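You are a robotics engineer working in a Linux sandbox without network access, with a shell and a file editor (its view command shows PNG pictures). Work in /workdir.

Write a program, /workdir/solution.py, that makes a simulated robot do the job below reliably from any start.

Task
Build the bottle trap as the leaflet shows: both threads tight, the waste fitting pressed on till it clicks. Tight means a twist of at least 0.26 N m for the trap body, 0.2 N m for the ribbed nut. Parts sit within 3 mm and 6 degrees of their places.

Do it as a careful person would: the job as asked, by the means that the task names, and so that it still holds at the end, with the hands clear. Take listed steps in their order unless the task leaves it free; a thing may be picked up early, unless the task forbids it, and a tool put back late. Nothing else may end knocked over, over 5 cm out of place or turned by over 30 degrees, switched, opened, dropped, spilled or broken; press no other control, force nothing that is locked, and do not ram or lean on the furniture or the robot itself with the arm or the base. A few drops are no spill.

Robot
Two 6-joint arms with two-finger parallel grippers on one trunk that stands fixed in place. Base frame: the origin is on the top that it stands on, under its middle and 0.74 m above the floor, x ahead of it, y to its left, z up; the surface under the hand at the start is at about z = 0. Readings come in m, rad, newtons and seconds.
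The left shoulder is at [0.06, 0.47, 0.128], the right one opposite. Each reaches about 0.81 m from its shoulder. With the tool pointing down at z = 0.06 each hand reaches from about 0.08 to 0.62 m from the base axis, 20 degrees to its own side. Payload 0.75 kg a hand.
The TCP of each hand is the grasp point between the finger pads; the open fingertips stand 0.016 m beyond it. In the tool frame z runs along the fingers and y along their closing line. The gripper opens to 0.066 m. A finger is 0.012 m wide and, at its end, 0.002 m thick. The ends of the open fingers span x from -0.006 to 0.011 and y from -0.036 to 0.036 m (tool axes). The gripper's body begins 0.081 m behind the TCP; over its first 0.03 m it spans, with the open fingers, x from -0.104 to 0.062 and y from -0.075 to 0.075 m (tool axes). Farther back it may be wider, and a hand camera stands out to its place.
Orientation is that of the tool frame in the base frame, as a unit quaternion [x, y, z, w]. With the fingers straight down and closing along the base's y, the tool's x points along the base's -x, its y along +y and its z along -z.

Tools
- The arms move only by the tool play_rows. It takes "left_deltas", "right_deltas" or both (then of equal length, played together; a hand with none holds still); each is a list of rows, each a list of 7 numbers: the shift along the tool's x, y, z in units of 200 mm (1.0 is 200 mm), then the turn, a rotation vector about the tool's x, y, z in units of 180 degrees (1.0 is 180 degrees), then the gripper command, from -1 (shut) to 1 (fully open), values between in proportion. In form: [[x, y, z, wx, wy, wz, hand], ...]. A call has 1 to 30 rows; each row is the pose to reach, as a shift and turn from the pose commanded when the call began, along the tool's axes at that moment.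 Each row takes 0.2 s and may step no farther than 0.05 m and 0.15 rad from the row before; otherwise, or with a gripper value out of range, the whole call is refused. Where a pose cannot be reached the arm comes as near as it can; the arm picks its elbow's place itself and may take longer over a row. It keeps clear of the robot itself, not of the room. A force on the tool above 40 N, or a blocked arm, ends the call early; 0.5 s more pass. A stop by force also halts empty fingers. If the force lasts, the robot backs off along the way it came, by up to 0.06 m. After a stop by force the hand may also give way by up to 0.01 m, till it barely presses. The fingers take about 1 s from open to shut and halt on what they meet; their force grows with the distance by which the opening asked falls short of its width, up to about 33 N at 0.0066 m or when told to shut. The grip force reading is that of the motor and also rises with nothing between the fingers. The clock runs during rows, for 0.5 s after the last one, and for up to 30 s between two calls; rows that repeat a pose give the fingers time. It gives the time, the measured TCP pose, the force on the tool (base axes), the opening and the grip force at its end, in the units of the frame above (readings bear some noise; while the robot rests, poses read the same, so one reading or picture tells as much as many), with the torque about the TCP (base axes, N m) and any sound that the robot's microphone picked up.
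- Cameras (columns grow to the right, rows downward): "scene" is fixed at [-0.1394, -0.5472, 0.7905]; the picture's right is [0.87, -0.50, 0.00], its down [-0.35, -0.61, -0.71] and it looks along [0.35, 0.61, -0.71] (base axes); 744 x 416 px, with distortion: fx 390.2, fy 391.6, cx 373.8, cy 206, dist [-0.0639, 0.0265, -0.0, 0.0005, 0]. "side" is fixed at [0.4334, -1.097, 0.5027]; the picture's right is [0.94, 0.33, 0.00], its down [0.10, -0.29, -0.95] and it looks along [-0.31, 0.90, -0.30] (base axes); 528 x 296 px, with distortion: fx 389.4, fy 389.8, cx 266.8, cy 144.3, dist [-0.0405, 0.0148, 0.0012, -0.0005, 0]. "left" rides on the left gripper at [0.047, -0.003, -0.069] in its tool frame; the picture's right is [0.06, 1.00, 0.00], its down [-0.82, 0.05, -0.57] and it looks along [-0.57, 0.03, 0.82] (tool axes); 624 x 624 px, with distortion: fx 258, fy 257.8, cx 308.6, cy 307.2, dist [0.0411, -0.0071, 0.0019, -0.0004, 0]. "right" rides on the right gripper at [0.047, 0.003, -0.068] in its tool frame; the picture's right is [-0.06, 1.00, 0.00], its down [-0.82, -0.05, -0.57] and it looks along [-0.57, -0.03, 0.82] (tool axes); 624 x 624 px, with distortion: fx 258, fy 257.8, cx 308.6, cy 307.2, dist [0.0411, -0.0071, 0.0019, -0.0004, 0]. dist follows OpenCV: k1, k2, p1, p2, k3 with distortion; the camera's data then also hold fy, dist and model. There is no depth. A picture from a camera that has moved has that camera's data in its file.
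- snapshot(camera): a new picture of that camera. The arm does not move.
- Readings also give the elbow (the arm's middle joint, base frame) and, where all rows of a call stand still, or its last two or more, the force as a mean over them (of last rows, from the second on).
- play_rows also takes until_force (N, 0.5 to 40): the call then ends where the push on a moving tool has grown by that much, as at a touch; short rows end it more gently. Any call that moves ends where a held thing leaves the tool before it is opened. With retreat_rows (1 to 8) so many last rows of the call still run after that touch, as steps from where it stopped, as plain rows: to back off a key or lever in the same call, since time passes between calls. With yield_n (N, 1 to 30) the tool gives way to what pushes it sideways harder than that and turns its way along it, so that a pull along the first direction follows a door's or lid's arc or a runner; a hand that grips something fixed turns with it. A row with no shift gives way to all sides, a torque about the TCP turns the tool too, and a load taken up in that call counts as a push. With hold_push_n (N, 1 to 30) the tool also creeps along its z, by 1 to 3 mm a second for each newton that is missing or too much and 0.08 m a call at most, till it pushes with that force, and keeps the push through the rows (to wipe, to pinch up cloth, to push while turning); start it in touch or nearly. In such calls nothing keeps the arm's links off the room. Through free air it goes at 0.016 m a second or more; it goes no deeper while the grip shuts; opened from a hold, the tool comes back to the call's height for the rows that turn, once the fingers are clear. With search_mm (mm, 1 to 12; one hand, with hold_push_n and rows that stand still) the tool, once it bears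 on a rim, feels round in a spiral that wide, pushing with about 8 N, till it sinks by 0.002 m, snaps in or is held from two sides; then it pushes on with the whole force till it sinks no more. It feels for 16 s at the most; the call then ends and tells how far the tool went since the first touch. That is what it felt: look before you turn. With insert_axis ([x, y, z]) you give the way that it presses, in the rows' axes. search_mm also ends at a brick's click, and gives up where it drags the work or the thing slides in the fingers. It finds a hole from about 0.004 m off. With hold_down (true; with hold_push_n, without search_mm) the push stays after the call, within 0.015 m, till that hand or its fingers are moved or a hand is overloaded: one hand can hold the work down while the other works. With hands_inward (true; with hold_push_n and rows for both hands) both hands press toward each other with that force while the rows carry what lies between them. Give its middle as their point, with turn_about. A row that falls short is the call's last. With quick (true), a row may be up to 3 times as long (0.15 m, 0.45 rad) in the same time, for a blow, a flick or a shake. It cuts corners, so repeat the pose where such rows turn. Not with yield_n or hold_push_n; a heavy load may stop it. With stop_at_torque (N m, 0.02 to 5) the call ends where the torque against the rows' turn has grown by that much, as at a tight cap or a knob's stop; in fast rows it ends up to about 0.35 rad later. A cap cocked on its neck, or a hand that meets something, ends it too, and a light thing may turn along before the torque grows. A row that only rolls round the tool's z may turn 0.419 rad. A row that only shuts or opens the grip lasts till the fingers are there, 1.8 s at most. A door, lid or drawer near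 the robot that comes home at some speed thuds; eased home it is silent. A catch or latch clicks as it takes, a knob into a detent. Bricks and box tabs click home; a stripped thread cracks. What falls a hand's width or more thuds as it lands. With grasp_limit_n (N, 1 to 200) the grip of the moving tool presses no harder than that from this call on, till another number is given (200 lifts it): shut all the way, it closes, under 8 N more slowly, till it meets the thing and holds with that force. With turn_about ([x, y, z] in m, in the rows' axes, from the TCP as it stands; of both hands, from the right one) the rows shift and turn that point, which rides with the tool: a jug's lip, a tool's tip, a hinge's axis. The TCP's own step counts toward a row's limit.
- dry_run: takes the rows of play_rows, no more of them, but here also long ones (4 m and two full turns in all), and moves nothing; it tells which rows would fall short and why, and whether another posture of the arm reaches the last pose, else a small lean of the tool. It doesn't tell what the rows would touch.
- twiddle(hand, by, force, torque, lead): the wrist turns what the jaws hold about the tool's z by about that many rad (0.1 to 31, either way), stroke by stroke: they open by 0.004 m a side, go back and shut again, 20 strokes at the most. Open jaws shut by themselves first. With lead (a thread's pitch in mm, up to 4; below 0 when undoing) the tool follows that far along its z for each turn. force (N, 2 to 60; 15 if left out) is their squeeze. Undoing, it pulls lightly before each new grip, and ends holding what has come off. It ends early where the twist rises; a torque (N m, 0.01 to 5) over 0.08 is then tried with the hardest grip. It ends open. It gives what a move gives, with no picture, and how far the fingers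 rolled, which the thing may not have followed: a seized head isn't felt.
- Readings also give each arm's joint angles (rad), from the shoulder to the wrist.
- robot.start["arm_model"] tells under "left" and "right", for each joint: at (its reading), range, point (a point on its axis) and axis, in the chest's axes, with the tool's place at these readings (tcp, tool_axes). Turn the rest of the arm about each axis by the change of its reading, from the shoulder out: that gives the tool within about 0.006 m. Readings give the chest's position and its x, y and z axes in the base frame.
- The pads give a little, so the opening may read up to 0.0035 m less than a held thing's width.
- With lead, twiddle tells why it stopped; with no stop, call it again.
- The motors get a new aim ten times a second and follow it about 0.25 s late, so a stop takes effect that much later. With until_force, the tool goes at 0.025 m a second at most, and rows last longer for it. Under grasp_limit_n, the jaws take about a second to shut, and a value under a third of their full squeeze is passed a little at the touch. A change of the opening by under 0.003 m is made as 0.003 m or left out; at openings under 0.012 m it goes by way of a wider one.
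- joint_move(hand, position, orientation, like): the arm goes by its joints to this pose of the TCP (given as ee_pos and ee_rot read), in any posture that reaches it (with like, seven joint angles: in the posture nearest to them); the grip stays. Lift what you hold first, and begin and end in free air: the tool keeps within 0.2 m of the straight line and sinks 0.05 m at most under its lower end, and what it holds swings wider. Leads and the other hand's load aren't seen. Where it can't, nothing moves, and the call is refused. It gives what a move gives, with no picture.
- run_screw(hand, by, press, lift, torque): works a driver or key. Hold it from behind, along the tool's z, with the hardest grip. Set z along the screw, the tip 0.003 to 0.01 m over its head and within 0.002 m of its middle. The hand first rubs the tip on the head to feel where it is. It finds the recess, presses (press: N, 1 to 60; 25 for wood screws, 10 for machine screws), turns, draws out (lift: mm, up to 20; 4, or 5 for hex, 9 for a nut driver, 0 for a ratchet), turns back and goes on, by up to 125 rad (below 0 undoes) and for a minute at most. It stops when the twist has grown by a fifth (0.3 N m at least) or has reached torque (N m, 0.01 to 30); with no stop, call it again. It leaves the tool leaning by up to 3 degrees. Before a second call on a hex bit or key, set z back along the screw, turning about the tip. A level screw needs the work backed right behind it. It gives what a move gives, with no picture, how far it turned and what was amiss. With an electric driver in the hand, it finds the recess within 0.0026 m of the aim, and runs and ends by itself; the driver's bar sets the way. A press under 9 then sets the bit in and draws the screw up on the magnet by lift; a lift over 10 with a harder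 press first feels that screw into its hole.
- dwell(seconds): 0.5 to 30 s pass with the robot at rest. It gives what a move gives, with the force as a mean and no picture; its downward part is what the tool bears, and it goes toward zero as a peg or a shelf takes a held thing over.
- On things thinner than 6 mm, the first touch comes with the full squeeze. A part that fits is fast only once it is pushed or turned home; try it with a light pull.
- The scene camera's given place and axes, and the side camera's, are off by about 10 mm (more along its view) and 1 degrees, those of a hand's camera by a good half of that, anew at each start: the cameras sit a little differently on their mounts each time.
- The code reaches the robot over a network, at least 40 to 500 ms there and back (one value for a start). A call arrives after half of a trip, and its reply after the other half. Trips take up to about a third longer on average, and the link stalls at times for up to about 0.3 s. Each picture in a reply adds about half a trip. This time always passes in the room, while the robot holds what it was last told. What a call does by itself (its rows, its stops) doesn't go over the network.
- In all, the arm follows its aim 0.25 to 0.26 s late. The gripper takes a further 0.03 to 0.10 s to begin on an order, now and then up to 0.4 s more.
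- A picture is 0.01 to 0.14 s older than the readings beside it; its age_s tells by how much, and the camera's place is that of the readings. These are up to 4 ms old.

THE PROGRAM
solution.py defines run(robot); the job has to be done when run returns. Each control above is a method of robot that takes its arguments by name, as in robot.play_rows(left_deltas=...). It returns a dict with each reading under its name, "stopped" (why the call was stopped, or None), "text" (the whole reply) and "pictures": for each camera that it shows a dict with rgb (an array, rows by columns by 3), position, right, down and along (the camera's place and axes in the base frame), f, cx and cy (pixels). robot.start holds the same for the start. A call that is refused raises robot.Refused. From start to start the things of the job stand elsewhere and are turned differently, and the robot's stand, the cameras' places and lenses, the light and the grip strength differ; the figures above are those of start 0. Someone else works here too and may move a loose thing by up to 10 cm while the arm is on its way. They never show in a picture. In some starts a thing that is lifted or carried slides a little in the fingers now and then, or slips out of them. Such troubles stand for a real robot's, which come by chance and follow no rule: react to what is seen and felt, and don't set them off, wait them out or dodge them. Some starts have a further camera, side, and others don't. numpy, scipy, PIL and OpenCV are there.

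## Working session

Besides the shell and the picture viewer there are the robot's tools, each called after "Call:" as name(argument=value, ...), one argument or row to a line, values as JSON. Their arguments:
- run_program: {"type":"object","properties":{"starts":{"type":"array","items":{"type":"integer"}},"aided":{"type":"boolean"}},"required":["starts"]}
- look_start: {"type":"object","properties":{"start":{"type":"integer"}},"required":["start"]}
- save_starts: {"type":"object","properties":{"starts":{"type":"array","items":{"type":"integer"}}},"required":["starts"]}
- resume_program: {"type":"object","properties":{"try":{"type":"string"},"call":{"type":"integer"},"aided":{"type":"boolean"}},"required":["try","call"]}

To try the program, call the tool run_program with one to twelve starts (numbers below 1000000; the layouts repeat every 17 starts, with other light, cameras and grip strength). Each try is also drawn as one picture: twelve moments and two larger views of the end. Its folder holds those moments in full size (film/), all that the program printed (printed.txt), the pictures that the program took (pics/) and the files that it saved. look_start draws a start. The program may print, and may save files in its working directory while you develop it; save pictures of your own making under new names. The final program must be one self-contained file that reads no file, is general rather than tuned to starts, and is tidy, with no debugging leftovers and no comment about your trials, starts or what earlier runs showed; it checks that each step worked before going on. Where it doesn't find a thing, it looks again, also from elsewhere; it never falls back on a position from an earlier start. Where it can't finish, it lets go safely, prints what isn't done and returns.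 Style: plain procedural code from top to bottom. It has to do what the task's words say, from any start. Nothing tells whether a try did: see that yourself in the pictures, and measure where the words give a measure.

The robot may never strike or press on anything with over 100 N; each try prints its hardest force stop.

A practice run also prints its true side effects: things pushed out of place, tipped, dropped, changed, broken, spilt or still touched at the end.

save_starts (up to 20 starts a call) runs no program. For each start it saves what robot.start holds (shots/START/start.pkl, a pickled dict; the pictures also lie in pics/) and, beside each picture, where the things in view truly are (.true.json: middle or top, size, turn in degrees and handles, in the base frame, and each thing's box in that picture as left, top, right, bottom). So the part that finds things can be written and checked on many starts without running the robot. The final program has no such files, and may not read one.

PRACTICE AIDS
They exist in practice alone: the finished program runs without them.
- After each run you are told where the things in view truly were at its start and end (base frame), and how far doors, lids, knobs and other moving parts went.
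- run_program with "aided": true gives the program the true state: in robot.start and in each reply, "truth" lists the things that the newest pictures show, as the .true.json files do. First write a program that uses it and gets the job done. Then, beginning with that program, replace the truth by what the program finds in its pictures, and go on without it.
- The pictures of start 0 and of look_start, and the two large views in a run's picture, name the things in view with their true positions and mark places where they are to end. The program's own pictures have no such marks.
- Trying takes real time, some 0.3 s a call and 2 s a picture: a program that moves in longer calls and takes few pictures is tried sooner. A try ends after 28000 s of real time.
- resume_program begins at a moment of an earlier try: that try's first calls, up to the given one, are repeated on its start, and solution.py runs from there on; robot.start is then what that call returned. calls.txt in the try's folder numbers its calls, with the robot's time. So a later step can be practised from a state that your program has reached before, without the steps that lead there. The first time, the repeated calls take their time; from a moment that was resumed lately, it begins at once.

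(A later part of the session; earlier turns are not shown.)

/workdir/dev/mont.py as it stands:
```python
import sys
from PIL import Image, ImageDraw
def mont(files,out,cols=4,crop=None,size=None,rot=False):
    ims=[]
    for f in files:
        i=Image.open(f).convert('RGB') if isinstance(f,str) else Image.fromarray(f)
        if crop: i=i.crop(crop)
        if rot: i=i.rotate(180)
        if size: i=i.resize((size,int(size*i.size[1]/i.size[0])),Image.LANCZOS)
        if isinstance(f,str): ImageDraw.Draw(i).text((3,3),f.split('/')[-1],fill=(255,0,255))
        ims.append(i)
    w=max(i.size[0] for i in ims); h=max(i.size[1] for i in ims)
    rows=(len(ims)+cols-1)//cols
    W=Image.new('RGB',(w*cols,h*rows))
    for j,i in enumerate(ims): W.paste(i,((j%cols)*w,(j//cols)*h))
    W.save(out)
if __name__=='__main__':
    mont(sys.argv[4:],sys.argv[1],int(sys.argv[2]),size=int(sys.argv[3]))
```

```bash
cd /workdir/dev; cat find.py room.py
```

```text
# ---------------------------------------------------------------- finding parts

HEIGHT = {name: 1e-3 * max(z for _, z in section) for name, section in SECTIONS.items()}
FLOOR, RIB = 0.004, 0.012
AREA, CELL = (np.array([-0.15, -0.5]), (480, 800)), 0.00125
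HUE = {'ring': np.array([-1.0, 0.0, 1.0]), 'washer': np.array([1.0, -1.0, 0.0])}


def directions(image, faint):
    """The direction of edges, as cosine and sine of twice their normal's angle, fading where they are faint."""
    flat = cv2.GaussianBlur(np.log(np.float32(image) + 40), (0, 0), 0.8)
    gx, gy = cv2.Sobel(flat, -1, 1, 0) / 8, cv2.Sobel(flat, -1, 0, 1) / 8
    xx, xy, yy = (cv2.transform(product, np.full((1, 3), 1 / 3)) for product in (gx * gx, gx * gy, gy * gy))
    return np.dstack([xx - yy, 2 * xy]) / (xx + yy + faint ** 2)[..., None]


def grain(views, height):
    """The direction of edges on a level plane, over all views."""
    total, count = np.zeros((2, *AREA[1]), np.float32), np.ones(AREA[1], np.float32)
    for view in views:
        eye = camera(view)[:3, 3]
        sight = eye[2] - height
        low, high = (np.int32(np.clip((eye[:2] + side * sight - AREA[0]) / CELL, 0, AREA[1])) for side in (-1, 1))
        if (high - low).min() < 10:
            continue
        flat, valid = overhead(view, view['rgb'].astype(np.float32), height, AREA[0] + CELL * low, high - low, CELL)
        total[:, low[0]:high[0], low[1]:high[1]] += valid * directions(flat.transpose(1, 0, 2), 0.03).T
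        count[low[0]:high[0], low[1]:high[1]] += valid
    return total / count


def peaks(field, points, normal_angles, count):
    """The places where edges through these points, with these normals, match best, each with its match."""
    cells = np.int32(np.round(points / CELL)) + 50
    match = 0
    for channel, wave in zip(field, (np.cos, np.sin)):
        pattern = np.zeros((101, 101), np.float32)
        np.add.at(pattern, tuple(cells.T), wave(2 * normal_angles) / len(cells))
        match = match + cv2.filter2D(channel, -1, pattern, borderType=cv2.BORDER_CONSTANT)
    found = []
    for _ in range(count):
        i, j = np.unravel_index(match.argmax(), match.shape)
        found.append((float(match[i, j]), AREA[0] + CELL * np.array([i, j])))
        match[max(i - 8, 0):i + 9, max(j - 8, 0):j + 9] = -1
    return found


def standing_guesses(name, views):
    top = max(z for _, z in SECTIONS[name]) if name != 'strainer' else SECTIONS[name][2][1]
    radii = [1e-3 * r for r, z in SECTIONS[name] if abs(z - top) < 1.8 and r > 10]
    angles = np.tile(np.radians(np.arange(0, 360, 2)), len(radii))
    points = np.repeat(radii, 180)[:, None] * np.c_[np.cos(angles), np.sin(angles)]
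    found = []
    for base in (RIB, FLOOR / 2) if name in HUE else (FLOOR, 0.0):
        found += [(match, frame([*place, base])) for match, place in peaks(grain(views, base + top / 1000), points, angles, 5)]
    return [T for _, T in sorted(found, key=lambda guess: -guess[0])[:6]]


def lying_guesses(name, views):
    radius = 1e-3 * SECTIONS[name][1][0]
    field = grain(views, FLOOR + radius)
    along = np.tile(np.linspace(-0.4, 0.4, 50) * HEIGHT[name], 6)
    aside = np.repeat(radius * np.array([-1.1, -1.05, -1, 1, 1.05, 1.1]), 50)
    found = []
    for heading in np.radians(np.arange(0, 180, 5)):
        points = np.c_[along, aside] @ turn([0, 0, heading])[:2, :2].T
        found += [(match, place, heading) for match, place in peaks(field, points, np.full(300, heading + np.pi / 2), 2)]
    guesses, taken = [], []
    for _, place, heading in sorted(found, key=lambda guess: -guess[0]):
        if len(taken) < 3 and all(np.linalg.norm(place - p) > 0.02 or abs(wrap(heading - h, np.pi)) > 0.4 for p, h in taken):
            taken.append((place, heading))
            for way in (heading, heading + np.pi):
                R = turn([0, 0, way]) @ turn([0, np.pi / 2, 0])
                guesses += [frame(np.r_[place, FLOOR + radius] - R[:, 2] * (HEIGHT[name] / 2 + shift), R) for shift in (-0.016, -0.008, 0, 0.008)]
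    return guesses


def refine(name, T, views, spread, reaches=(4, 2), others=(), held=False):
    """Fit a part's pose (in the tool's frame if held) to the views; also gives the share of its outline that was found."""
    eyes = [np.linalg.inv(mount(view['hand']) if held else camera(view)) for view in views]
    around = [[(part, np.linalg.inv(camera(view)) @ where) for part, where in others] for view in views]
    counts = []

    def outlines(poses):
        seen = [part_outline(view, name, P, near) for view, P, near in zip(views, poses, around)]
        counts[:] = [len(outline[1]) for outline in seen]
        return seen

    x, shares = fit(np.zeros(6), spread, lambda x: [eye @ shifted(T, x) for eye in eyes], outlines, reaches)
    return shifted(T, x), float(np.dot(shares, counts) / (sum(counts) + 20))


def locate(name, guesses, view, span, spread, others=(), held=False):
    """Like refine for one view, but first scanning round each guess by this span."""
    eye = np.linalg.inv(mount(view['hand']) if held else camera(view))
    near = [(part, np.linalg.inv(camera(view)) @ where) for part, where in others]
    field = cv2.GaussianBlur(directions(view['rgb'], 0.015), (0, 0), 0.8)
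    steps = np.array(np.meshgrid(*[np.arange(-size, size + 1e-6, 0.0008) for size in span])).reshape(3, -1).T
    starts = []
    for T in guesses:
        _, points, tangents, _ = part_outline(view, name, eye @ T, near, 7.0)
        if len(points) < 10:
            continue
        nx, ny = normals(view, carry(eye @ T, points), tangents @ (eye @ T)[:3, :3].T)[1].T
        match = np.einsum('spc,pc->s', sample(field, project(view, carry(eye, carry(T, points) + steps[:, None]))),
                          np.c_[nx * nx - ny * ny, 2 * nx * ny]) / (len(points) + 10)
        for _ in range(3):
            step = steps[match.argmax()]
            starts.append((match.max(), shifted(T, np.r_[step, 0, 0, 0])))
            match[np.linalg.norm(steps - step, axis=1) < 0.002] = -1
    fits = [refine(name, T, [view], spread, (3, 2, 2), others, held) for _, T in sorted(starts, key=lambda start: -start[0])[:4]]
    return max(fits, key=lambda result: result[1], default=(guesses[0], 0.0))


def clearest(views, p, count):
    """The views that show this place largest."""
    def size(view):
        seen = carry(np.linalg.inv(camera(view)), p + 0.02 * np.r_[np.eye(3), -np.eye(3)])
        return np.mean(unhidden(view, project(view, seen)) & (seen[:, 2] > 0.03)) ** 2 / np.linalg.norm(seen[0])
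    return sorted(views, key=size)[-count:]


def tint(name, T, views):
    """How strongly a rubber ring's own colour shows along its top."""
    r = 1e-3 * np.mean([r for r, _ in SECTIONS[name]])
    angles = np.radians(np.arange(0, 360, 10))
    points = carry(T, np.c_[r * np.cos(angles), r * np.sin(angles), np.full(36, HEIGHT[name])])
    colours = []
    for view in views:
        pixels = project(view, carry(np.linalg.inv(camera(view)), points))
        colours += list(sample(view['rgb'], pixels[None])[0][unhidden(view, pixels)])
    colours = np.array(colours + [np.zeros(3)], float)
    return float(np.median(colours @ HUE[name] / (colours.max(1) + 10)))


def aim_outlet(T, views, others=()):
    """Turn the trap body about its axis so that its outlet lies where the views show it."""
    def match(P):
        total = []
        for view in views:
            seen = np.linalg.inv(camera(view)) @ P
            _, points, tangents, _ = part_outline(view, 'outlet', seen @ OUTLET, [('body', seen)])
            if len(points):
                shift, clear = seek_edges(view, *normals(view, carry(seen @ OUTLET, points), tangents @ (seen @ OUTLET)[:3, :3].T), 3, 0)
                total += list(clear ** 3 / (1 + (shift / 2) ** 2))
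        return sum(total) / (len(total) + 30)
    turned = [T @ frame(0, turn(UP * angle)) for angle in np.radians(np.arange(0, 360, 6))]
    return max((P for P in turned if P[2, 0] > -0.4), key=match)


def find(name, views, known):
    """The best pose for a part in these views, away from the known parts, and the share of its outline that was found."""
    guesses = standing_guesses(name, views) + (lying_guesses(name, views) if name == 'body' else [])
    best = (np.eye(4), 0.0)
    for T in guesses:
        middle = carry(T, UP * HEIGHT[name] / 2)
        if any(np.linalg.norm((carry(P, UP * HEIGHT[part] / 2) - middle)[:2]) < 0.03 for part, P in known.items()):
            continue
        near = clearest(views, middle, 4)
        spread = [0.003, 0.003, 0.002, 0, 0, 0] if T[2, 2] > 0.5 else [0.005, 0.005, 0.002, 0.02, 0.02, 0.08]
        T, share = refine('barrel' if name == 'body' else name, T, near, spread, (5, 3, 2), list(known.items()))
        if name in HUE and tint(name, T, near) < 0.25:
            continue
        if S.get('verbose'): print('     ',name,np.round(T[:3,3]*1000),round(T[2,2]),round(share,2))  #D
        if share > best[1]:
            best = (T, share)
    if name == 'body' and best[1]:
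        near = clearest(views, carry(best[0], UP * HEIGHT[name] / 2), 5)
        best = refine(name, aim_outlet(best[0], near), near, [0.002] * 3 + ([0.01, 0.01, 0.1] if best[0][2, 2] > 0.5 else [0.06] * 3), others=list(known.items()))
    return best


def calibrate(views, shadows, things, reaches):
    """Fit joint offsets, camera mounts and the things' poses to the views of the things and of the fingers."""
    hands, names, first = list(shadows), list(things), dict(things)
    pairs = [(view, name) for view in views for name in names
             if name not in PIECES or np.linalg.norm(camera(view)[:3, 3] - things[name][:3, 3]) < 0.42]

    def staged(x):
        S['cal'].update(zip(hands, x[:15 * len(hands)].reshape(-1, 15)))
        things.update({name: shifted(first[name], step) for name, step in zip(names, x[15 * len(hands):].reshape(-1, 6))})
        eyes = {id(view): np.linalg.inv(camera(view)) for view in views}
        return [np.linalg.inv(mount(hand)) for hand in hands] + [eyes[id(view)] @ things[name] for view, name in pairs]

    def outlines(poses):
        seen = [finger_outline(shadows[hand]) for hand in hands]
        for (view, name), T in zip(pairs, poses[len(hands):]):
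            eye = T @ np.linalg.inv(things[name])
            others = [(part, eye @ things[part]) for part in names if part in PIECES and part != name]
            seen.append(part_outline(view, name, T, others) if name in PIECES else tray_outline(view, T))
        return seen

    spread = [CAL_SPREAD] * len(hands)
    for name in names:
        if name not in PIECES:
            spread.append([0.05, 0.05, 0, 0, 0, 0.2])
        else:
            spread.append([0.01, 0.01, 0.002, 0, 0, 0.1 * (name == 'body')] if things[name][2, 2] > 0.9 else [0.01] * 3 + [0.1] * 3)
    x = np.concatenate([S['cal'][hand] for hand in hands] + [np.zeros(6 * len(names))])
    x, shares = fit(x, np.concatenate(spread), staged, outlines, reaches, np.zeros(len(x)))
    staged(x)
    for view in views:
        view.pop('free', None)
    return shares


# ---------------------------------------------------------------- getting about

SIDE = {'left': 1, 'right': -1}
GIRTH = {name: 1e-3 * max(r for r, _ in section) for name, section in SECTIONS.items()}


def box(x, y, z):
    steps = [np.linspace(*span, max(2, int((span[1] - span[0]) / 0.014) + 1)) for span in (x, y, z)]
    return np.array(np.meshgrid(*steps)).reshape(3, -1).T


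def hand_points(width):
    """Points on the fingers, the gripper's body, the cameras and the wrist, in the tool's frame."""
    tip = np.array([[-0.002, 0, 0.016], [0.009, 0, 0.016], [-0.002, 0.003, 0.016], [0.009, 0.003, 0.016]])
    knuckle = np.array([[-0.027, 0.005, -0.05], [0.03, 0.005, -0.05], [-0.02, 0.032, -0.05], [0.03, 0.032, -0.05]])
    finger = np.vstack([np.linspace(tip, knuckle, 8).reshape(-1, 3), box((-0.025, 0.028), (0.005, 0.036), (-0.08, -0.05))])
    finger += [0, width / 2, 0]
    return np.vstack([finger, finger * [1, -1, 1], box((-0.035, 0.035), (-0.075, 0.075), (-0.11, -0.081)),
                      box((-0.104, -0.04), (-0.024, 0.024), (-0.13, -0.09)), box((0.035, 0.064), (-0.02, 0.02), (-0.09, -0.063)),
                      box((-0.035, 0.035), (-0.035, 0.035), (-0.23, -0.125))])


def shell(name):
    """Points on a part's outside."""
    angles = np.radians(np.arange(0, 360, 30))
    return np.vstack([carry(inner, np.c_[GIRTH[piece] * np.cos(angles), GIRTH[piece] * np.sin(angles), np.full(12, z)])
                      for piece, inner in PIECES[name] for z in np.linspace(0, HEIGHT[piece], 6)])


def burden(hand, width):
    """Points on the hand and on what it holds, in the tool's frame."""
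    if hand not in S['held']:
        return hand_points(width)
    name, T = S['held'][hand]
    return np.vstack([hand_points(width), carry(T, shell(name))])


def gaps(points, but=()):
    """How far these points stay from the mast, from the places where the leaflet may lean, and from each part."""
    x, y, z = points.T
    found = [np.hypot(x, y) - np.where(z < 0.1, 0.05, 0.03), np.maximum(0.2 + 0.4 * z - np.abs(x - 0.115), np.abs(y) - 0.34)]
    for name, T in S['things'].items():
        for piece, inner in PIECES[name] if name not in but else []:
            local = carry(np.linalg.inv(T @ inner), points)
            beyond = np.c_[np.hypot(local[:, 0], local[:, 1]) - GIRTH[piece], np.abs(local[:, 2] - HEIGHT[piece] / 2) - HEIGHT[piece] / 2]
            found.append(np.linalg.norm(np.maximum(beyond, 0), axis=1) + np.minimum(beyond.max(1), 0))
    return np.min(found, axis=1)


def clearance(points, but=()):
    return gaps(points, but).min()


def arm_points(hand):
    """Points round an arm's links and on its hand, as it stands."""
    T = frame(*pose(hand))
    links = np.linspace([SHOULDER[hand], S['now'][hand + '_elbow']], [S['now'][hand + '_elbow'], carry(T, -LINKS[5])], 12)
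    sleeve = 0.045 * np.r_[np.eye(3), -np.eye(3)]
    return np.vstack([(links.reshape(-1, 1, 3) + sleeve).reshape(-1, 3), carry(T, burden(hand, opening(hand)))])


def off_trays(p):
    """How far a place lies outside the trays (below 0 on one of them)."""
    return min((np.abs(carry(np.linalg.inv(T), p)[:2]) - TRAY[:2]).max() for T in S['trays'].values())


def reachable(hand, p, R):
    q = posture(hand, p, R)
    return bool((q > LIMITS[0]).all() and (q < LIMITS[1]).all() and np.linalg.norm(truly(hand, q)[0] - p) < 1e-4)


def allowed(hand, p, R, lift):
    """Whether the arm can come down on this pose from this much higher, clear of the robot itself."""
    if not (reachable(hand, p, R) and reachable(hand, p + UP * lift, R)):
        return False
    sync(hand)
    ends = [S['aim'][hand], posture(hand, p + UP * lift, R), posture(hand, p, R)]
    path = np.vstack([np.linspace(a, b, 13)[1:] for a, b in zip(ends, ends[1:])])
    return 'every row is in reach' in call('dry_run', **rows_for(hand, path))['text']


def travel(hand, p, R):
    """Go up, across and down to a pose, no higher than it takes to keep as clear of everything as at the ends of the way."""
    need(reachable(hand, p, R), f'a place is beyond the {hand} arm')
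    p0, R0 = pose(hand)
    points, neighbour = burden(hand, opening(hand)), cKDTree(arm_points(other(hand)))

    def margins(path):
        swept = np.vstack([carry(frame(*truly(hand, q)[:2]), points) for q in path])
        return np.r_[gaps(swept), swept[:, 2].min() - 0.015, neighbour.query(swept, distance_upper_bound=0.05)[0].min() - 0.015]

    first, last, best = joints(hand), posture(hand, p, R), None
    wanted = np.minimum(np.minimum(margins([first]), margins([last])) - 0.003, 0.022)
    for height in np.arange(min(p0[2], p[2], 0.3), 0.31, 0.015):
        ends = [np.r_[end[:2], max(end[2], height)] for end in (p0, p)]
        if best and not (reachable(hand, ends[0], R0) and reachable(hand, ends[1], R)):
            break
        a, b = solve(hand, ends[0], R0, first), posture(hand, ends[1], R)
        lack = np.maximum(wanted - margins([*np.linspace(first, a, 4), *np.linspace(a, b, 24), *np.linspace(b, last, 4)]), 0)
        lack = lack[1:].max() + lack[0] / 4
        if not best or lack < best[0] - 0.002:
            best = (lack, ends, b)
        if lack < 0.002:
            break
    lack, ends, b = best
    if lack > 0.004: print('   travel', hand, 'lack', mm(lack), mm(ends[0]), mm(ends[1]), mm(wanted), mm(margins(np.linspace(solve(hand, ends[0], R0, first), b, 24))))  #D
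    if ends[0][2] > p0[2]:
        line(hand, ends[0], R0)
    swing(hand, b)
    if ends[1][2] > p[2]:
        line(hand, p, R)


def visit(hand, p, yaw=0.0, pitch=0.0, lean=0.0):
    """Go to a place above the parts, if it can be reached; the angles are in degrees, yaw counted from the arm's bearing."""
    p = np.array(p, float)
    R = down(bearing(hand, p) + SIDE[hand] * np.radians(yaw), np.radians(pitch), SIDE[hand] * np.radians(lean))
    if not allowed(hand, p, R, 0.0):
        return False
    travel(hand, p, R)
    return True


def park(hand):
    p = np.array([0.2, SIDE[hand] * 0.45, 0.3])
    if np.linalg.norm(pose(hand)[0] - p) > 0.02:
        travel(hand, p, down(bearing(hand, p)))


def views_from(hand, spot, stations):
    """Look from each station: x and y (to the hand's own side) from the spot, height, and the angles of visit."""
    return [look(hand) for x, y, z, *angles in stations if visit(hand, [spot[0] + x, spot[1] + SIDE[hand] * y, z], *angles)]


# ---------------------------------------------------------------- keeping track of the parts

SURE = 0.45


def calibrate_on_tray(hand):
    """Calibrate one arm on the tray beside it; gives the views, a picture of the fingers alone and the tray's pose."""
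    views = views_from(hand, [0.14, SIDE[hand] * 0.23], [(0, 0, 0.28, 0), (0, 0, 0.26, -85), (0, 0, 0.26, 85)])
    need(views, f'the {hand} hand does not get above its tray')
    tray = max((find_tray(view) for view in views), key=lambda guess: guess[0])[1]
    views += views_from(hand, tray[:2, 3], [(0.02, -0.03, 0.2, 165, -10), (-0.02, 0.09, 0.2, 0, 15), (0.07, 0.02, 0.21, 0, 0, -25),
                                            (-0.06, 0.02, 0.21, 0, 0, 25), (0, -0.04, 0.24, 0, -25), (0, -0.17, 0.2, 0)])
    shadow = {hand: dict(views[0], rgb=np.uint8(np.sort([view['rgb'] for view in views], 0)[-3:].mean(0)))}
    calibrate([], shadow, {}, [45, 30, 15, 8, 4, 2])
    guesses = [find_tray(view) for view in views[:3]]
    best = int(np.argmax([match for match, _ in guesses]))
    views.insert(0, views.pop(best))
    tray = {hand: guesses[best][1]}
    for count in (1, 2, 3, 4, 6, len(views)):
        calibrate(views[:count], shadow, tray, [30, 20, 10, 4] if count < 4 else [15, 6, 3])
    park(hand)
    return views, shadow, tray


def survey():
    """Calibrate both arms and find all parts."""
    views, shadows, trays = [], {}, {}
    S.update(things={}, lost={}, cal={hand: np.zeros(15) for hand in HANDS})
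    for hand in HANDS:
        seen, shadow, tray = calibrate_on_tray(hand)
        views += seen
        shadows.update(shadow)
        trays.update(tray)
    calibrate(views, shadows, trays, [15, 8, 4, 2])
    for name in ('ring', 'washer', 'nut', 'cup', 'tube', 'fitting', 'body', 'strainer'):
        T, share = find(name, views, S['things'])
        print('  found', name, mm(T[:3, 3]), round(T[2, 2], 2), round(share, 2))  #D
        if share > SURE - 0.1:
            S['things'][name] = T
        else:
            lose(name, BENCH)
    for hand in HANDS:
        views += views_from(hand, S['things'].get('cup', frame(BENCH))[:2, 3], [
            (0, 0.01, 0.22, 0), (0.02, 0, 0.14, 90), (0.02, 0, 0.14, -90), (0, 0.02, 0.13, 0), (0, 0.05, 0.17, 0, 30), (0, 0.01, 0.19, 165)])
        park(hand)
    things = {**trays, **S['things']}
    shares = calibrate(views, shadows, things, [6, 3, 2])
    S['trays'], S['things'] = {hand: things.pop(hand) for hand in HANDS}, things
    S['bare'] = [np.r_[T[:2, 3], FLOOR] for name, T in things.items() if name in ('nut', 'fitting', 'strainer') and off_trays(T[:3, 3]) < -0.025]
    S['survey'] = views, shadows  #D
    print('  shares', np.round(np.percentile([s for s in shares if s], [10, 50, 90]), 2))  #D
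    need(np.median([share for share in shares if share]) > SURE, 'the cameras do not agree on the trays')


def lose(name, place):
    S['things'].pop(name, None)
    S['lost'][name] = place


def nearest_hand(p):
    return HANDS[int(p[1] < 0)]


def seek(name):
    """Look for a part that has gone, first round its last place and then all over the table."""
    views = []
    S['seeks'] += 1
    for spot in (S['lost'].pop(name), BENCH + [0, 0.04, 0], BENCH - [0, 0.04, 0], *(T[:3, 3] for T in S['trays'].values())):
        hand = nearest_hand(spot)
        spot = np.clip(spot[:2], [0.13, -0.3], [0.22, 0.3])
        skew = 17 * (S['seeks'] % 3 - 1)
        views += views_from(hand, spot, [(0, 0.03, 0.25, skew), (0.03, 0.03, 0.24, 80 + skew), (0.03, 0.03, 0.24, skew - 80),
                                         (0, 0.08, 0.22, skew, 20), (0, -0.02, 0.25, skew, -25)])
        park(hand)
        T, share = find(name, views[-10:], S['things'])
        print('  sought', name, mm(T[:3, 3]), round(T[2, 2], 2), round(share, 2))  #D
        if share > SURE - 0.1:
            S['things'][name] = T
            return


def around(name, view):
    """The parts that may hide this one in the view."""
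    held = [(part, frame(*pose(hand)) @ T) for hand, (part, T) in S['held'].items()]
    return [(part, T) for part, T in [*S['things'].items(), *held] if part != name]


def sight(name, view, span=0.008):
    """Put a part's place right by this view."""
    T = S['things'][name]
    if T[2, 2] < 0.9:
        spread = [0.002, 0.002, 0.001, 0.04, 0.04, 0.06]
    else:
        tilt = 0.015 * (name == 'stack' and bool(S['steady']))
        spread = [0.002, 0.002, 0.0005, tilt, tilt, 0.1 * (name in ('body', 'stack'))]
    P, share = locate(name, [T], view, (span, span, 0), spread, around(name, view))
    print('   sight', name, mm(P[:3, 3]), 'moved', mm(P[:3, 3] - T[:3, 3]), 'tilt', np.degrees(P[:2, 2]).round(1), round(share, 2))  #D
    if share < SURE:
        lose(name, T[:3, 3])
    need(share >= SURE, f'the {name} is not where it was')
    S['things'][name] = P


def inspect(hand, view):
    """See how the part sits in the fingers; tells whether it is there."""
    name, T = S['held'][hand]
    spread = (0.002, 0.002, 0.002, 0.05, 0.05, 0.05)
    P, share = locate(name, [T], view, (0.004, 0.004, 0.004), spread, held=True)
    if share < SURE:
        pad = frame(PAD)
        pivoted = [pad @ frame(0, turn([0, angle, 0])) @ np.linalg.inv(pad) @ T for angle in np.arange(-0.45, 0.5, 0.1)]
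        P, share = locate(name, pivoted, view, (0.006, 0.002, 0.008), spread, held=True)
    print('   held', name, mm(P[:3, 3]), 'tilt', np.degrees(P[:2, 2]).round(1), 'moved', mm(P[:3, 3] - T[:3, 3]), 'w', opening(hand), round(share, 2))  #D
    if share >= SURE:
        S['held'][hand] = name, P
    return share >= SURE


def join(name, level):
    """Count the part as a piece of the stack, with its base at this level."""
    S['stack'][name] = level
    PIECES['stack'] = [(piece, frame(UP * z) @ inner) for part, z in S['stack'].items() for piece, inner in PIECES[part]]
    HEIGHT['stack'] = max(z + HEIGHT[part] for part, z in S['stack'].items())


def gauge(name, view, span=0.004, aside=0.0):
    """The pose of one piece of the stack, fitted by itself, and the share of its outline that was found."""
    poses = {part: S['things']['stack'] @ frame(UP * level) for part, level in S['stack'].items()}
    T = poses.pop(name)
    free = 0.0004 + aside / 2
    P, share = locate(name, [T], view, (aside, aside, span), (free, free, 0.003, 0, 0, 0.1 * (name == 'body')), list(poses.items()))
    print('   gauge', name, mm(P[:3, 3]), 'moved', mm(P[:3, 3] - T[:3, 3]), round(share, 2))  #D
    return P, share
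```

```bash
cd /workdir/dev; cat job.py
```

```text
# ---------------------------------------------------------------- taking and carrying

BENCH = np.array([0.165, 0.0, 0.0])
PAD = np.array([0.003, 0.0, 0.008])
WIDE = 0.066

# How a standing part is taken: the TCP's height over its base, the width that the fingers meet, and the width asked.
GRIPS = {'cup': (0.036, 0.056, 0), 'ring': (0.0165, 0.002, 0), 'body': (0.081, 0.0386, 0), 'tube': (0.095, 0.0322, 0),
         'washer': (0.0155, 0.039, 0.0383), 'nut': (0.02, 0.049, 0), 'fitting': (0.044, 0.056, 0), 'strainer': (0.027, 0.013, 0)}
# How a lying part is taken: where along its axis, the width there, and the tool's leans in degrees.
TIPS = {'body': (0.0745, 0.0386, (10, 20, 30))}
RING_AXIS = np.array([0.003, -0.0266, 0.0])


def best_axes(hand, name, goal, point, options):
    """Of these axes for the tool, those with the most room round the hand when its point comes down on the goal."""
    def merit(R):
        points = carry(frame(goal - R @ point, R), hand_points(WIDE))
        room = min(clearance(points + UP * lift, [name]) for lift in (0, 0.03, 0.06))
        return min(room, 0.02) - 0.002 * abs(wrap(np.arctan2(-R[1, 0], -R[0, 0]) - bearing(hand, goal)))
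    for R in sorted(options, key=merit, reverse=True):
        if allowed(hand, goal - R @ point, R, 0.06):
            print('   axes', name, 'yaw', round(np.degrees(wrap(np.arctan2(-R[1, 0], -R[0, 0]) - bearing(hand, goal)))), 'z', R[:, 2], 'merit', mm(merit(R)))  #D
            return R
    raise RuntimeError(f'the {hand} hand cannot get at the {name}')


def grasp(hand, name, options, station, point, width, asked=0.0, gape=WIDE):
    """Bring a point of the tool to this station on the part's axis, shut the fingers and lift the part."""
    def goal():
        return carry(S['things'][name], UP * station)

    R = best_axes(hand, name, goal(), point, options)
    top = carry(S['things'][name], shell(name))[:, 2].max()
    fingers(hand, WIDE)
    travel(hand, np.r_[goal()[:2], top + 0.04], R)
    view = look(hand)
    sight(name, view)
    neighbours(name, view)  #D
    line(hand, np.r_[(goal() - R @ point)[:2], max(goal()[2], top + 0.016) + 0.008], R)
    sight(name, look(hand), 0.003)
    fingers(hand, gape)
    line(hand, goal() - R @ point, R, 0.004)
    settle(hand, point, goal())
    T = np.linalg.inv(frame(*pose(hand))) @ S['things'].pop(name)
    T[1, 3] += point[1] - carry(T, UP * station)[1]
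    S['held'][hand] = name, T
    fingers(hand, asked)
    rep(hand, 'shut')  #D
    need(-0.006 < opening(hand) - width < 0.004, f'the fingers did not meet the {name}')
    rise(hand, 0.03)
    need(inspect(hand, look(hand)), f'the {name} is not in the fingers')


def take(hand, name):
    """Take a standing part from above; the ring, which would go oval, by its wall."""
    height, width, asked = GRIPS[name]
    p = S['things'][name][:3, 3]
    yaws = bearing(hand, p) + np.radians(np.arange(-120, 121, 10))
    if name in HUE:
        tray = S['trays'][nearest_hand(p)]
        yaws = [yaw for yaw in yaws if abs(wrap(yaw - np.arctan2(tray[1, 1], tray[0, 1]), np.pi)) < 0.4]
    if name == 'ring':
        grasp(hand, name, [down(yaw) for yaw in yaws], height, RING_AXIS, width, asked, 0.018)
    else:
        grasp(hand, name, [down(yaw) for yaw in yaws], height, np.zeros(3), width, asked)


def tool_for(hand, target, yaw=0.0):
    """The tool's pose that puts the held part's base and axis on those of the target."""
    T = S['held'][hand][1]
    R = down(bearing(hand, target[:3, 3]) + yaw)
    axis = R @ T[:3, 2]
    R = turn(np.cross(axis, target[:3, 2]) / np.sinc(np.arccos(min(axis @ target[:3, 2], 1)) / np.pi)) @ R
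    return target[:3, 3] - R @ T[:3, 3], R


def free_place(hand, wish):
    """A bare spot near the wish, and the hand's yaw, for standing the held part with room all round."""
    name = S['held'][hand][0]
    points, options = burden(hand, WIDE), []
    grid = [BENCH + [x, y, 0] for x in np.arange(-0.1, 0.13, 0.02) for y in np.arange(-0.16, 0.17, 0.02)]
    for spot in [spot for spot in grid if off_trays(spot) > 0.04] + S['bare']:
        room = min(clearance(spot[None] + UP * 0.02) - 0.045, clearance(spot[None] + UP * 0.13) - 0.075)
        for yaw in np.radians(np.arange(-160, 161, 20)) if room > 0 else []:
            gap = min(clearance(carry(frame(*tool_for(hand, frame(spot), yaw)), points)), room, 0.025)
            options.append((gap - 0.03 * np.linalg.norm(spot - wish) - 0.003 * abs(yaw), spot, yaw))
    for merit, spot, yaw in sorted(options, key=lambda option: -option[0]):
        if allowed(hand, *tool_for(hand, frame(spot), yaw), 0.05):
            print('   place', mm(spot), round(np.degrees(yaw)), mm(merit))  #D
            return spot, yaw
    raise RuntimeError(f'there is no room to set the {name} down')


def let_go(hand):
    """Open the fingers, no wider than the place of the part allows."""
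    name, T = S['held'].pop(hand)
    fingers(hand, {'ring': 0.014, 'strainer': 0.025, 'washer': 0.05}.get(name, WIDE))


def set_down(hand, spot, yaw):
    """Stand the held part on a spot and lift the hand off it."""
    travel(hand, *tool_for(hand, frame(spot + UP * 0.015), yaw))
    inspect(hand, look(hand))
    name, T = S['held'][hand]
    line(hand, *tool_for(hand, frame(spot + UP * 0.003), yaw), 0.003)
    sink(hand, placed(hand, T[:3, 3])[0][2] - spot[2] + 0.001)
    T = frame(*pose(hand)) @ T
    S['things'][name] = frame(np.r_[T[:2, 3], spot[2]], turn(UP * np.arctan2(T[1, 0], T[0, 0])))
    let_go(hand)
    rise(hand, spot[2] + HEIGHT[name] + 0.03 - pose(hand)[0][2])


def tip_up(name):
    """Take a lying part across its axis, swing it upright and stand it on a free spot."""
    T = S['things'][name]
    need(name in TIPS, f'the {name} has fallen over')
    station, width, leans = TIPS[name]
    hand, heading = nearest_hand(T[:3, 3]), np.arctan2(T[1, 2], T[0, 2])
    options = [down(heading, -np.radians(lean)) for lean in leans]
    options += [down(heading + np.pi, np.radians(lean)) for lean in leans if lean >= 30]
    grasp(hand, name, options, station, PAD, width)
    set_down(hand, *free_place(hand, BENCH + [0.06, SIDE[hand] * 0.1, 0]))


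def ready(name):
    """See to it that the places of the parts are known, and that this one stands upright."""
    for part in list(S['lost']):
        seek(part)
    for part in ('stack', name) if S['stack'] else (name,):
        if part not in S['things'] and part not in S['stack']:
            lose(part, BENCH)
            raise RuntimeError(f'the {part} is nowhere to be seen')
    if name in S['things'] and S['things'][name][2, 2] < 0.9:
        tip_up(name)


# ---------------------------------------------------------------- holding the stack still

def lookout(hand, p):
    """The pose, drawn in toward the shoulder, from which the hand swings level to face this place."""
    R = down(bearing(hand, p))
    return np.r_[SHOULDER[hand][:2] - 0.15 * R[:2, 0], 0.27], R


def steady(hand, T, height, tilt):
    """Take the stack, which has the pose T, from the side and this high above its base."""
    def room(R):
        points = carry(frame(carry(T, UP * height), R), hand_points(WIDE))
        return min(clearance(points, ['stack']), clearance(points - 0.06 * R[:, 2], ['stack']), 0.015)

    p = carry(T, UP * height)
    R = max((down(bearing(hand, p) + yaw, np.pi / 2 - tilt) for yaw in (0, 0.15, -0.15, 0.3, -0.3, 0.45, -0.45)), key=room)
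    fingers(hand, WIDE)
    travel(hand, *lookout(hand, p))
    S['steady'] = hand
    swing(hand, posture(hand, p - 0.13 * R[:, 2] + UP * 0.05, R))
    line(hand, p - 0.055 * R[:, 2], R, 0.015)
    view = look(hand)
    P, share = locate('stack', [T], view, (0.006, 0.006, 0.003), (0.002, 0.002, 0.002, 0.01, 0.01, 0.1), around('stack', view))
    print('   side', mm(P[:3, 3]), 'moved', mm(P[:3, 3] - T[:3, 3]), 'tilt', np.degrees(P[:2, 2]).round(1), round(share, 2), 'room', mm(room(R)))  #D
    need(share > SURE - 0.1, 'the stack is not where it was')
    p = carry(P, UP * height)
    line(hand, p, R, 0.008)
    for _ in range(5):
        at, J = placed(hand)
        miss = (p - at) @ R[:, 1]
        if abs(miss) < 0.0006:
            break
        nudge(hand, np.eye(6)[3] * miss / (J[:, 3] @ R[:, 1]))
    press(hand, 0)
    print('   side miss', mm((p - placed(hand)[0]) @ R))  #D
    fingers(hand, 0)
    rep(hand, 'steady')  #D
    need(0.051 < opening(hand) < 0.06, 'the fingers did not meet the stack')


def withdraw():
    """Take the steadying hand off the stack."""
    hand = S['steady']
    if hand:
        fingers(hand, WIDE)
        p, R = pose(hand)
        beyond = np.linalg.norm((p - SHOULDER[hand])[:2]) - 0.35
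        if beyond > 0.08:
            line(hand, p - 0.05 * R[:, 2], R, 0.01)
        if beyond > 0.02:
            line(hand, p - beyond * R[:, 2] + UP * 0.05, R)
        swing(hand, posture(hand, *lookout(hand, p)))
        S['steady'] = None
        park(hand)


# ---------------------------------------------------------------- putting parts on

# Levels of a part's base on the stack: where it has to be lined up, where it comes to rest, and where it is home.
LEVELS = {'ring': (0.048, 0.047, 0.036), 'body': (0.048, 0.046, 0.04), 'tube': (0.118, 0.049, 0.0482),
          'washer': (0.1732, 0.123, 0.1207), 'nut': (0.154, 0.112, 0.1055), 'fitting': (0.1732, 0.1535, 0.151),
          'strainer': (0.195, 0.1815, 0.181)}
STROKE = 2.85
FREE_RUN = 11.5
TIGHT = 0.58


def on_stack(level):
    return S['things']['stack'] @ frame(UP * level)


def offer(hand, level):
    """Look at the held part and at the stack together, and line the part up just above this level."""
    above = HEIGHT['stack'] + 0.014
    p, R = tool_for(hand, on_stack(above))
    travel(hand, p - R[:, 0] * 0.045, R)
    view = look(hand)
    need(inspect(hand, view), f'the {S["held"][hand][0]} is not in the fingers')
    sight('stack', view)
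    line(hand, *tool_for(hand, on_stack(above - 0.002)))
    line(hand, *tool_for(hand, on_stack(level + 0.004)), 0.004)
    settle(hand, S['held'][hand][1][:3, 3], on_stack(level)[:3, 3], 0.003, 0.0004)


def insert(hand):
    """Lower the held part onto the stack until it rests there."""
    name = S['held'][hand][0]
    entry, rest, _ = LEVELS[name]

    def over(level):
        return placed(hand, S['held'][hand][1][:3, 3])[0][2] - on_stack(level)[2, 3]

    for _ in range(3):
        offer(hand, entry)
        tell(name, 'cup', 'tube')  #D
        short = sink(hand, over(max(rest, entry - 0.008)))
        print('   entered', mm(short), mm(over(rest)))  #D
        if short < 0.003 and over(rest) > 0.002:
            line(hand, *tool_for(hand, on_stack(rest)), 0.004)
            sink(hand, over(rest))
        print('   rests', mm(over(rest))); rep(hand)  #D
        if over(rest) < 0.003:
            return
        line(hand, *tool_for(hand, on_stack(HEIGHT['stack'] + 0.012)), 0.004)
    raise RuntimeError(f'the {name} does not go on')


def bring(name, hand=None):
    """Put a part on the stack, unless it is there already, and keep hold of it; gives the hand."""
    ready(name)
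    if 'tube' in S['stack']:
        hand = other(S['holder'])
        if not S['steady']:
            park(hand)
            steady(S['holder'], S['things']['stack'], 0.085, 0.0)
    if name not in S['stack']:
        hand = S['hand'] = hand or nearest_hand(S['things'][name][:3, 3])
        if not S['steady']:
            park(other(hand))
        take(hand, name)
        insert(hand)
        if name == 'body':
            R = pose(hand)[1] @ S['held'][hand][1][:3, :3]
            S['things']['stack'][:3, :3] = turn(UP * np.arctan2(R[1, 0], R[0, 0]))
        join(name, LEVELS[name][1])
    return S['hand']


def hover(hand):
    """Lift the hand off the stack and look down on it."""
    if hand in S['held']:
        let_go(hand)
    p = on_stack(HEIGHT['stack'] + 0.03)[:3, 3]
    if np.linalg.norm((p - pose(hand)[0])[:2]) < 0.04:
        rise(hand, max(p[2] - pose(hand)[0][2], 0))
    fingers(hand, WIDE)
    travel(hand, p, down(bearing(hand, p)))
    view = look(hand)
    sight('stack', view)
    return view


def confirm(hand, name, tolerance=0.0025):
    """Check by sight that a part is home."""
    join(name, LEVELS[name][2])
    P, share = gauge(name, hover(hand), 0.008)
    tell(name, 'cup')  #D
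    need(share > SURE - 0.1 and abs(P[2, 3] - on_stack(LEVELS[name][2])[2, 3]) < tolerance, f'the {name} is not home')


def regrip(hand, name):
    """Let go of a part on the stack, roll back, and take it again on its axis."""
    fingers(hand, WIDE)
    roll(hand, -STROKE - joints(hand)[5])
    P, share = gauge(name, look(hand), 0.003, 0.004)
    need(share > SURE - 0.1, f'the {name} is not on its thread')
    if name == 'body':
        S['things']['stack'] = frame(np.r_[P[:2, 3], S['things']['stack'][2, 3]], turn(UP * np.arctan2(P[1, 0], P[0, 0])))
    join(name, np.clip(P[2, 3] - S['things']['stack'][2, 3], *LEVELS[name][:0:-1]))
    settle(hand, np.zeros(3), np.r_[P[:2, 3], on_stack(S['stack'][name] + GRIPS[name][0])[2, 3]])
    fingers(hand, 0)
    need(-0.006 < opening(hand) - GRIPS[name][1] < 0.004, f'the fingers did not meet the {name}')


def tighten(hand, turned, new_stroke):
    """Turn the part in the fingers until the twist has risen to TIGHT, or to where the fingers slip."""
    firm = 0.0
    while turned < 2.5 * FREE_RUN:
        if joints(hand)[5] > STROKE - 0.05:
            new_stroke()
        step = min(max(FREE_RUN - turned, 0.06), 0.3) if twist(hand) < 0.2 else 0.03
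        roll(hand, step)
        turned += step
        firm = firm + step if twist(hand) > 0.36 else 0.0
        print(f'{turned:.2f}:{twist(hand):.2f}/{1000 * pose(hand)[0][2]:.1f}', end=' ')  #D
        if twist(hand) > TIGHT or firm > 0.35:
            print()  #D
            return press(hand, 0)
    raise RuntimeError('the thread does not come tight')


# ---------------------------------------------------------------- the leaflet's steps

def place_cup():
    ready('cup')
    p = S['things']['cup'][:3, 3]
    if (np.abs(p - BENCH) > [0.018, 0.03, 0.003]).any() or off_trays(p) < 0.04:
        hand = nearest_hand(p)
        take(hand, 'cup')
        set_down(hand, *free_place(hand, BENCH))
        sight('cup', look(hand))
    S['things']['stack'] = S['things'].pop('cup')
    join('cup', 0.0)


def drop_in(name):
    confirm(bring(name), name)


def screw_on_body():
    """Run the body down against the table's grip on the cup, then lift both and tighten with the other hand on the cup."""
    hand = bring('body')
    if S['held'].pop(hand, None) is None:
        hover(hand)
        line(hand, on_stack(S['stack']['body'] + GRIPS['body'][0])[:3, 3], pose(hand)[1], 0.005)
        regrip(hand, 'body')
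    turned = 0.0
    for _ in range(2):
        press(hand, 17)
        angle, height = STROKE - joints(hand)[5], pose(hand)[0][2]
        rep(hand, 'pressed')  #D
        roll(hand, angle)
        rep(hand, 'rolled'); print('   sunk', mm(height - pose(hand)[0][2]), round(angle, 2)); tell('body', 'cup')  #D
        turned += angle
        press(hand, 0)
        S['things']['stack'][:3, :3] = turn(-UP * angle) @ S['things']['stack'][:3, :3]
        regrip(hand, 'body')
    S['held'][hand] = 'stack', np.linalg.inv(frame(*pose(hand))) @ S['things'].pop('stack')
    rise(hand, 0.07)
    press(hand, 0)
    steady(other(hand), frame(*pose(hand)) @ S['held'][hand][1], 0.017, 0.1)

    def new_stroke():
        fingers(other(hand), WIDE)
        roll(hand, -STROKE - joints(hand)[5])
        fingers(other(hand), 0)

    tighten(hand, turned, new_stroke)
    tell('body', 'cup')  #D
    fingers(other(hand), WIDE)
    roll(hand, np.sign(joints(hand)[5]) * STROKE - joints(hand)[5])
    withdraw()
    T = S['held'][hand][1]
    S['held'][hand] = 'stack', T @ frame(UP * (S['stack']['body'] - LEVELS['body'][2]))
    join('body', LEVELS['body'][2])
    stand_stack(hand)
    confirm(hand, 'body', 0.002)


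def stand_stack(hand):
    """Set the stack down with its outlet pointing away from the hand that is to steady it."""
    need(inspect(hand, look(hand)), 'the stack is not in the fingers')
    sides = [S['things'][name][1, 3] for name in ('washer', 'nut', 'fitting', 'strainer') if name in S['things']]
    S['holder'] = other(nearest_hand([0, sum(sides)]))
    spot = free_place(hand, BENCH)[0]
    outlet = tool_for(hand, frame(spot))[1] @ S['held'][hand][1][:3, 0]
    set_down(hand, spot, np.clip(wrap(bearing(S['holder'], spot) - np.arctan2(outlet[1], outlet[0])), -STROKE, STROKE))


def screw_on_nut():
    hand = bring('nut')
    turned = 0.0
    if S['held'].pop(hand, None) is None:
        hover(hand)
        line(hand, on_stack(S['stack']['nut'] + GRIPS['nut'][0])[:3, 3], pose(hand)[1], 0.005)
        turned = FREE_RUN

    def new_stroke():
        press(hand, 0)
        regrip(hand, 'nut')
        press(hand, 4)

    new_stroke()
    tighten(hand, turned, new_stroke)
    fingers(hand, WIDE)
    confirm(hand, 'nut', 0.002)


def press_on_fitting():
    """Push on the fitting's flange with both fingertips until it clicks."""
    S['snapped'] = False
    hand = bring('fitting')
    view = hover(hand)
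    P, share = gauge('fitting', view, 0.004, 0.002)
    need(share > SURE, 'the fitting is not on the tube')
    tips, flange = np.array([0.004, 0.0, 0.016]), carry(P, UP * HEIGHT['fitting'])
    fingers(hand, 0.047)
    R = pose(hand)[1]
    line(hand, flange + UP * 0.004 - R @ tips, R, 0.004)
    settle(hand, tips, flange, 0.003)
    sink(hand, 0.004)
    for force in range(5, 41, 4):
        if not S['snapped']:
            press(hand, force)
            rep(hand, f'push {force}')  #D
    press(hand, 0)
    need(S['snapped'], 'the fitting does not click')
    confirm(hand, 'fitting')


def back_off():
    """Bring both hands, empty, to their parking places, setting down what they carry."""
    if any(name == 'stack' for name, _ in S['held'].values()):
        withdraw()
    for hand in sorted(set(HANDS) - {S['steady']}, key=lambda hand: abs(pose(hand)[0][1])):
        name = S['held'].get(hand, [None])[0]
        if name in S['stack']:
            let_go(hand)
        elif not name and S['grip'][hand] == -1:
            fingers(hand, WIDE)
        near = 'stack' in S['things'] and np.linalg.norm(pose(hand)[0][:2] - S['things']['stack'][:2, 3]) < 0.06
        lift = (HEIGHT['stack'] + 0.012 if near else 0.04) - carry(frame(*pose(hand)), burden(hand, WIDE))[:, 2].min()
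        if lift > 0:
            rise(hand, lift)
        if hand in S['held']:
            if inspect(hand, look(hand)):
                set_down(hand, *free_place(hand, BENCH + [0, SIDE[hand] * 0.2 * (name != 'stack'), 0]))
            else:
                lose(S['held'].pop(hand)[0], pose(hand)[0])
                fingers(hand, WIDE)
        park(hand)
    withdraw()


def wake(robot):
    S.update(robot=robot, now=robot.start, aim={}, adrift=set(HANDS), grip=dict.fromkeys(HANDS, 1.0), snapped=False, seeks=0,
             cal={hand: np.zeros(15) for hand in HANDS}, things={}, lost={}, held={}, stack={}, steady=None)
    learn_mounts(robot.start)
    for hand in HANDS:
        rise(hand, max(0.3 - pose(hand)[0][2], 0))
    for hand in HANDS:
        park(hand)


STEPS = [('finding the parts', survey), ('the cup', place_cup), ('the sealing ring', lambda: drop_in('ring')),
         ('the trap body', screw_on_body), ('the dip tube', lambda: drop_in('tube')), ('the washer', lambda: drop_in('washer')),
         ('the ribbed nut', screw_on_nut), ('the waste fitting', press_on_fitting), ('the strainer', lambda: drop_in('strainer'))]


def attempt(action):
    """Do something; tells whether it went well."""
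    try:
        action()
    except (RuntimeError, S['robot'].Refused) as trouble:
        print('Trouble:', trouble)
        TROUBLE(trouble)  #D
        return False
    return True


def complete(step):
    """Do a step, backing off and beginning it again where it goes wrong; tells whether it got done."""
    for _ in range(TRIES):
        if attempt(step):
            return True
        if not any(attempt(back_off) for _ in range(3)):
            break
    return False


def run(robot):
    wake(robot)
    for index, (_, step) in enumerate(STEPS):
        if index < S.get('first', 0): continue  #D
        if not complete(step):
            print('Not done:', ', '.join(words for words, _ in STEPS[index:]))
            return
        checkpoint(str(index))  #D
    complete(back_off)
    print('The bottle trap is built.')
```

```bash
cd /workdir/dev; cat dbg.py e0.py; cat base.py; cat show.py; ls /workdir /workdir/runs | tail -40
```

```text
import pickle,os,glob
np.set_printoptions(precision=3,suppress=True,linewidth=200)
LOG=[]; TRUTH={}; N=[0]
_call=call; _look=look
def call(name,**kw):
    r=_call(name,**kw); N[0]+=1
    TRUTH.update({t['name']:t for t in r.get('truth',[])})
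    if 'left_ee_pos' in r and (r['stopped'] or extras(r)): print('   !',N[0],name,*(extras(r) or [r['stopped']]))
    return r
def extras(r): return [l for l in r['text'].split('\n') if l.strip() and not l.startswith(('left_','right_','chest','clock','left joints','right joints','stops so far'))]
def look(h):
    v=_look(h); LOG.append(dict(v,n=N[0],truth=dict(TRUTH),cal={k:c.copy() for k,c in S['cal'].items()})); return v
def rep(h,tag=''):
    r=S['now']; p,R=pose(h)
    print(f"#{N[0]} {r['clock']:.0f}s {tag} {h} p",np.round(p*1000,1),'z',np.round(np.degrees(R[:2,2]),1),'q5',round(joints(h)[5],2),'F',r[h+'_force'],'T',r[h+'_wrist_torque'],'w',r[h+'_grip_width'],'g',r[h+'_gripper_force'])
def TT(n): return [v for k,v in TRUTH.items() if k.endswith(n)][0]
def tell(*names):
    if not TRUTH: return
    call('snapshot',camera='scene')
    for n in dict.fromkeys(names):
        t=TT(n); print('   TRUTH',n,t['centre'],'yaw',t['yaw'],'tilt',t['tilt'],t['foot_top_z'],{k:v for k,v in t.items() if k not in('name','centre','yaw','tilt','foot_top_z','size','box')} or '')
def slim(o):
    if isinstance(o,dict): return {k:slim(v) for k,v in o.items() if k not in ('robot','smooth','free','solid','pictures','now')}
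    if isinstance(o,(list,tuple)): return type(o)(slim(v) for v in o)
    return o
def checkpoint(tag):
    call('dwell',seconds=0.5)
    pickle.dump((slim({k:v for k,v in S.items() if k!='survey' or tag=='0'}),N[0],TRUTH),open(f'state_{tag}.pkl','wb')); print('CHECKPOINT',tag,'call',N[0],'sim',round(S['now']['clock']),time.strftime('%H:%M:%S'))
def restore(robot,run,tag):
    s,N[0],t=pickle.load(open(glob.glob(f'/workdir/runs/{run}/state_{tag}.pkl')[0],'rb')); S.update(s); TRUTH.update(t)
    S['robot'],S['now']=robot,robot.start
    for n,l in list(S['stack'].items()): join(n,l)
def end(): pickle.dump((slim(LOG),slim({k:v for k,v in S.items() if k!='survey'})),open('log.pkl','wb'))
D=np.radians
def mm(v): return np.round(np.array(v)*1000,1)
def lag(h):
    q=joints(h); sag,band=slack(q); print('      q',q,'aim-q-sag',mm(S['aim'][h]-q-sag),'band',mm(band))

TRIES=2
import traceback,time
def TROUBLE(t): print('      at',' > '.join(f.name for f in traceback.extract_tb(t.__traceback__)[1:]),'call',N[0])
def neighbours(name,view):
    out=[]
    for part,T in S['things'].items():
        if part==name: continue
        eye=np.linalg.inv(camera(view)); oth=around(part,view)
        n=len(part_outline(view,part,eye@T,[(a,eye@b) for a,b in oth])[1])
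        if n>20: out.append((part,n,round(refine(part,T,[view],[0.002,0.002,0.001,0,0,0],(4,2),oth)[1],2)))
    print('   near',out)
_run=run
def run(robot):
    try: _run(robot)
    finally: end(); print('cpu',round(time.process_time()))
def resume(run_,tag,first):
    global wake
    def wake(robot): restore(robot,run_,tag); S['first']=first

import sys
for f in ('arm','eye','cal','parts','find','room','off'):
    exec(open(f'/workdir/dev/{f}.py').read())
import json,os
from PIL import Image
D=np.radians
def mm(v): return np.round(np.array(v)*1000,1)
def from_pics(run,first,tag='survey'):
    s,_,tr=pickle.load(open(f'/workdir/runs/{run[:0]}{run}/state_{tag}.pkl','rb')); S.update(s)
    V=[]
    for f in sorted(glob.glob(f'/workdir/runs/{run}/pics/*.json')):
        b=os.path.basename(f); n=int(b[:3]); h=b[4:-5]
        if n<first or h not in HANDS: continue
        j=json.load(open(f)); j['rgb']=np.array(Image.open(f[:-4]+'png').convert('RGB'))
        T=frame(j['position'],Rotation.from_matrix(np.array([j['right'],j['down'],j['along']]).T).as_matrix())@np.linalg.inv(S['mount'][h])
        cal=S['cal'][h]; S['cal'][h]=np.zeros(15); q=posture(h,T[:3,3],T[:3,:3]); S['cal'][h]=cal
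        V.append(dict(make_view(h,j,q,0.0659),n=n))
    return V,tr
import sys,glob,pickle,os
sys.path.insert(0,'/workdir/dev')
from mont import mont
from PIL import Image, ImageDraw
import numpy as np
run=sorted(glob.glob('/workdir/runs/'+sys.argv[1]+'*'))[-1] if sys.argv[1]!='last' else sorted(glob.glob('/workdir/runs/*'))[-1]
f=[x for x in sorted(glob.glob(run+'/pics/*.png')) if not os.path.basename(x).startswith('000') and ('scene' not in x) and 'side' not in x]
sel=eval('np.array(f)['+(sys.argv[2] if len(sys.argv)>2 else ':')+']')
crop=eval(sys.argv[3]) if len(sys.argv)>3 else (130,110,490,470)
print(run,len(f))
mont([str(s) for s in sel],'/workdir/pics/a.png',min(4,len(sel)),crop=crop,size=int(sys.argv[4]) if len(sys.argv)>4 else 420,rot=True)
012_start1
012_start12
012_start13
012_start19
012_start3
012_start5
012_start6
013_start12
014_start16
014_start5
015_start5
016_start5
017_start5
018_start5
019_start5
020_start5
021_start5
022_start5
023_start5
024_start5
025_start5
026_start5
027_start5
028_start5
029_start5
030_start5
031_start5
032_start5
033_start5
034_start5
035_start5
036_start5
037_start5
038_start5
039_start5
040_start5
041_start5
042_start5
043_start1
043_start12
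```

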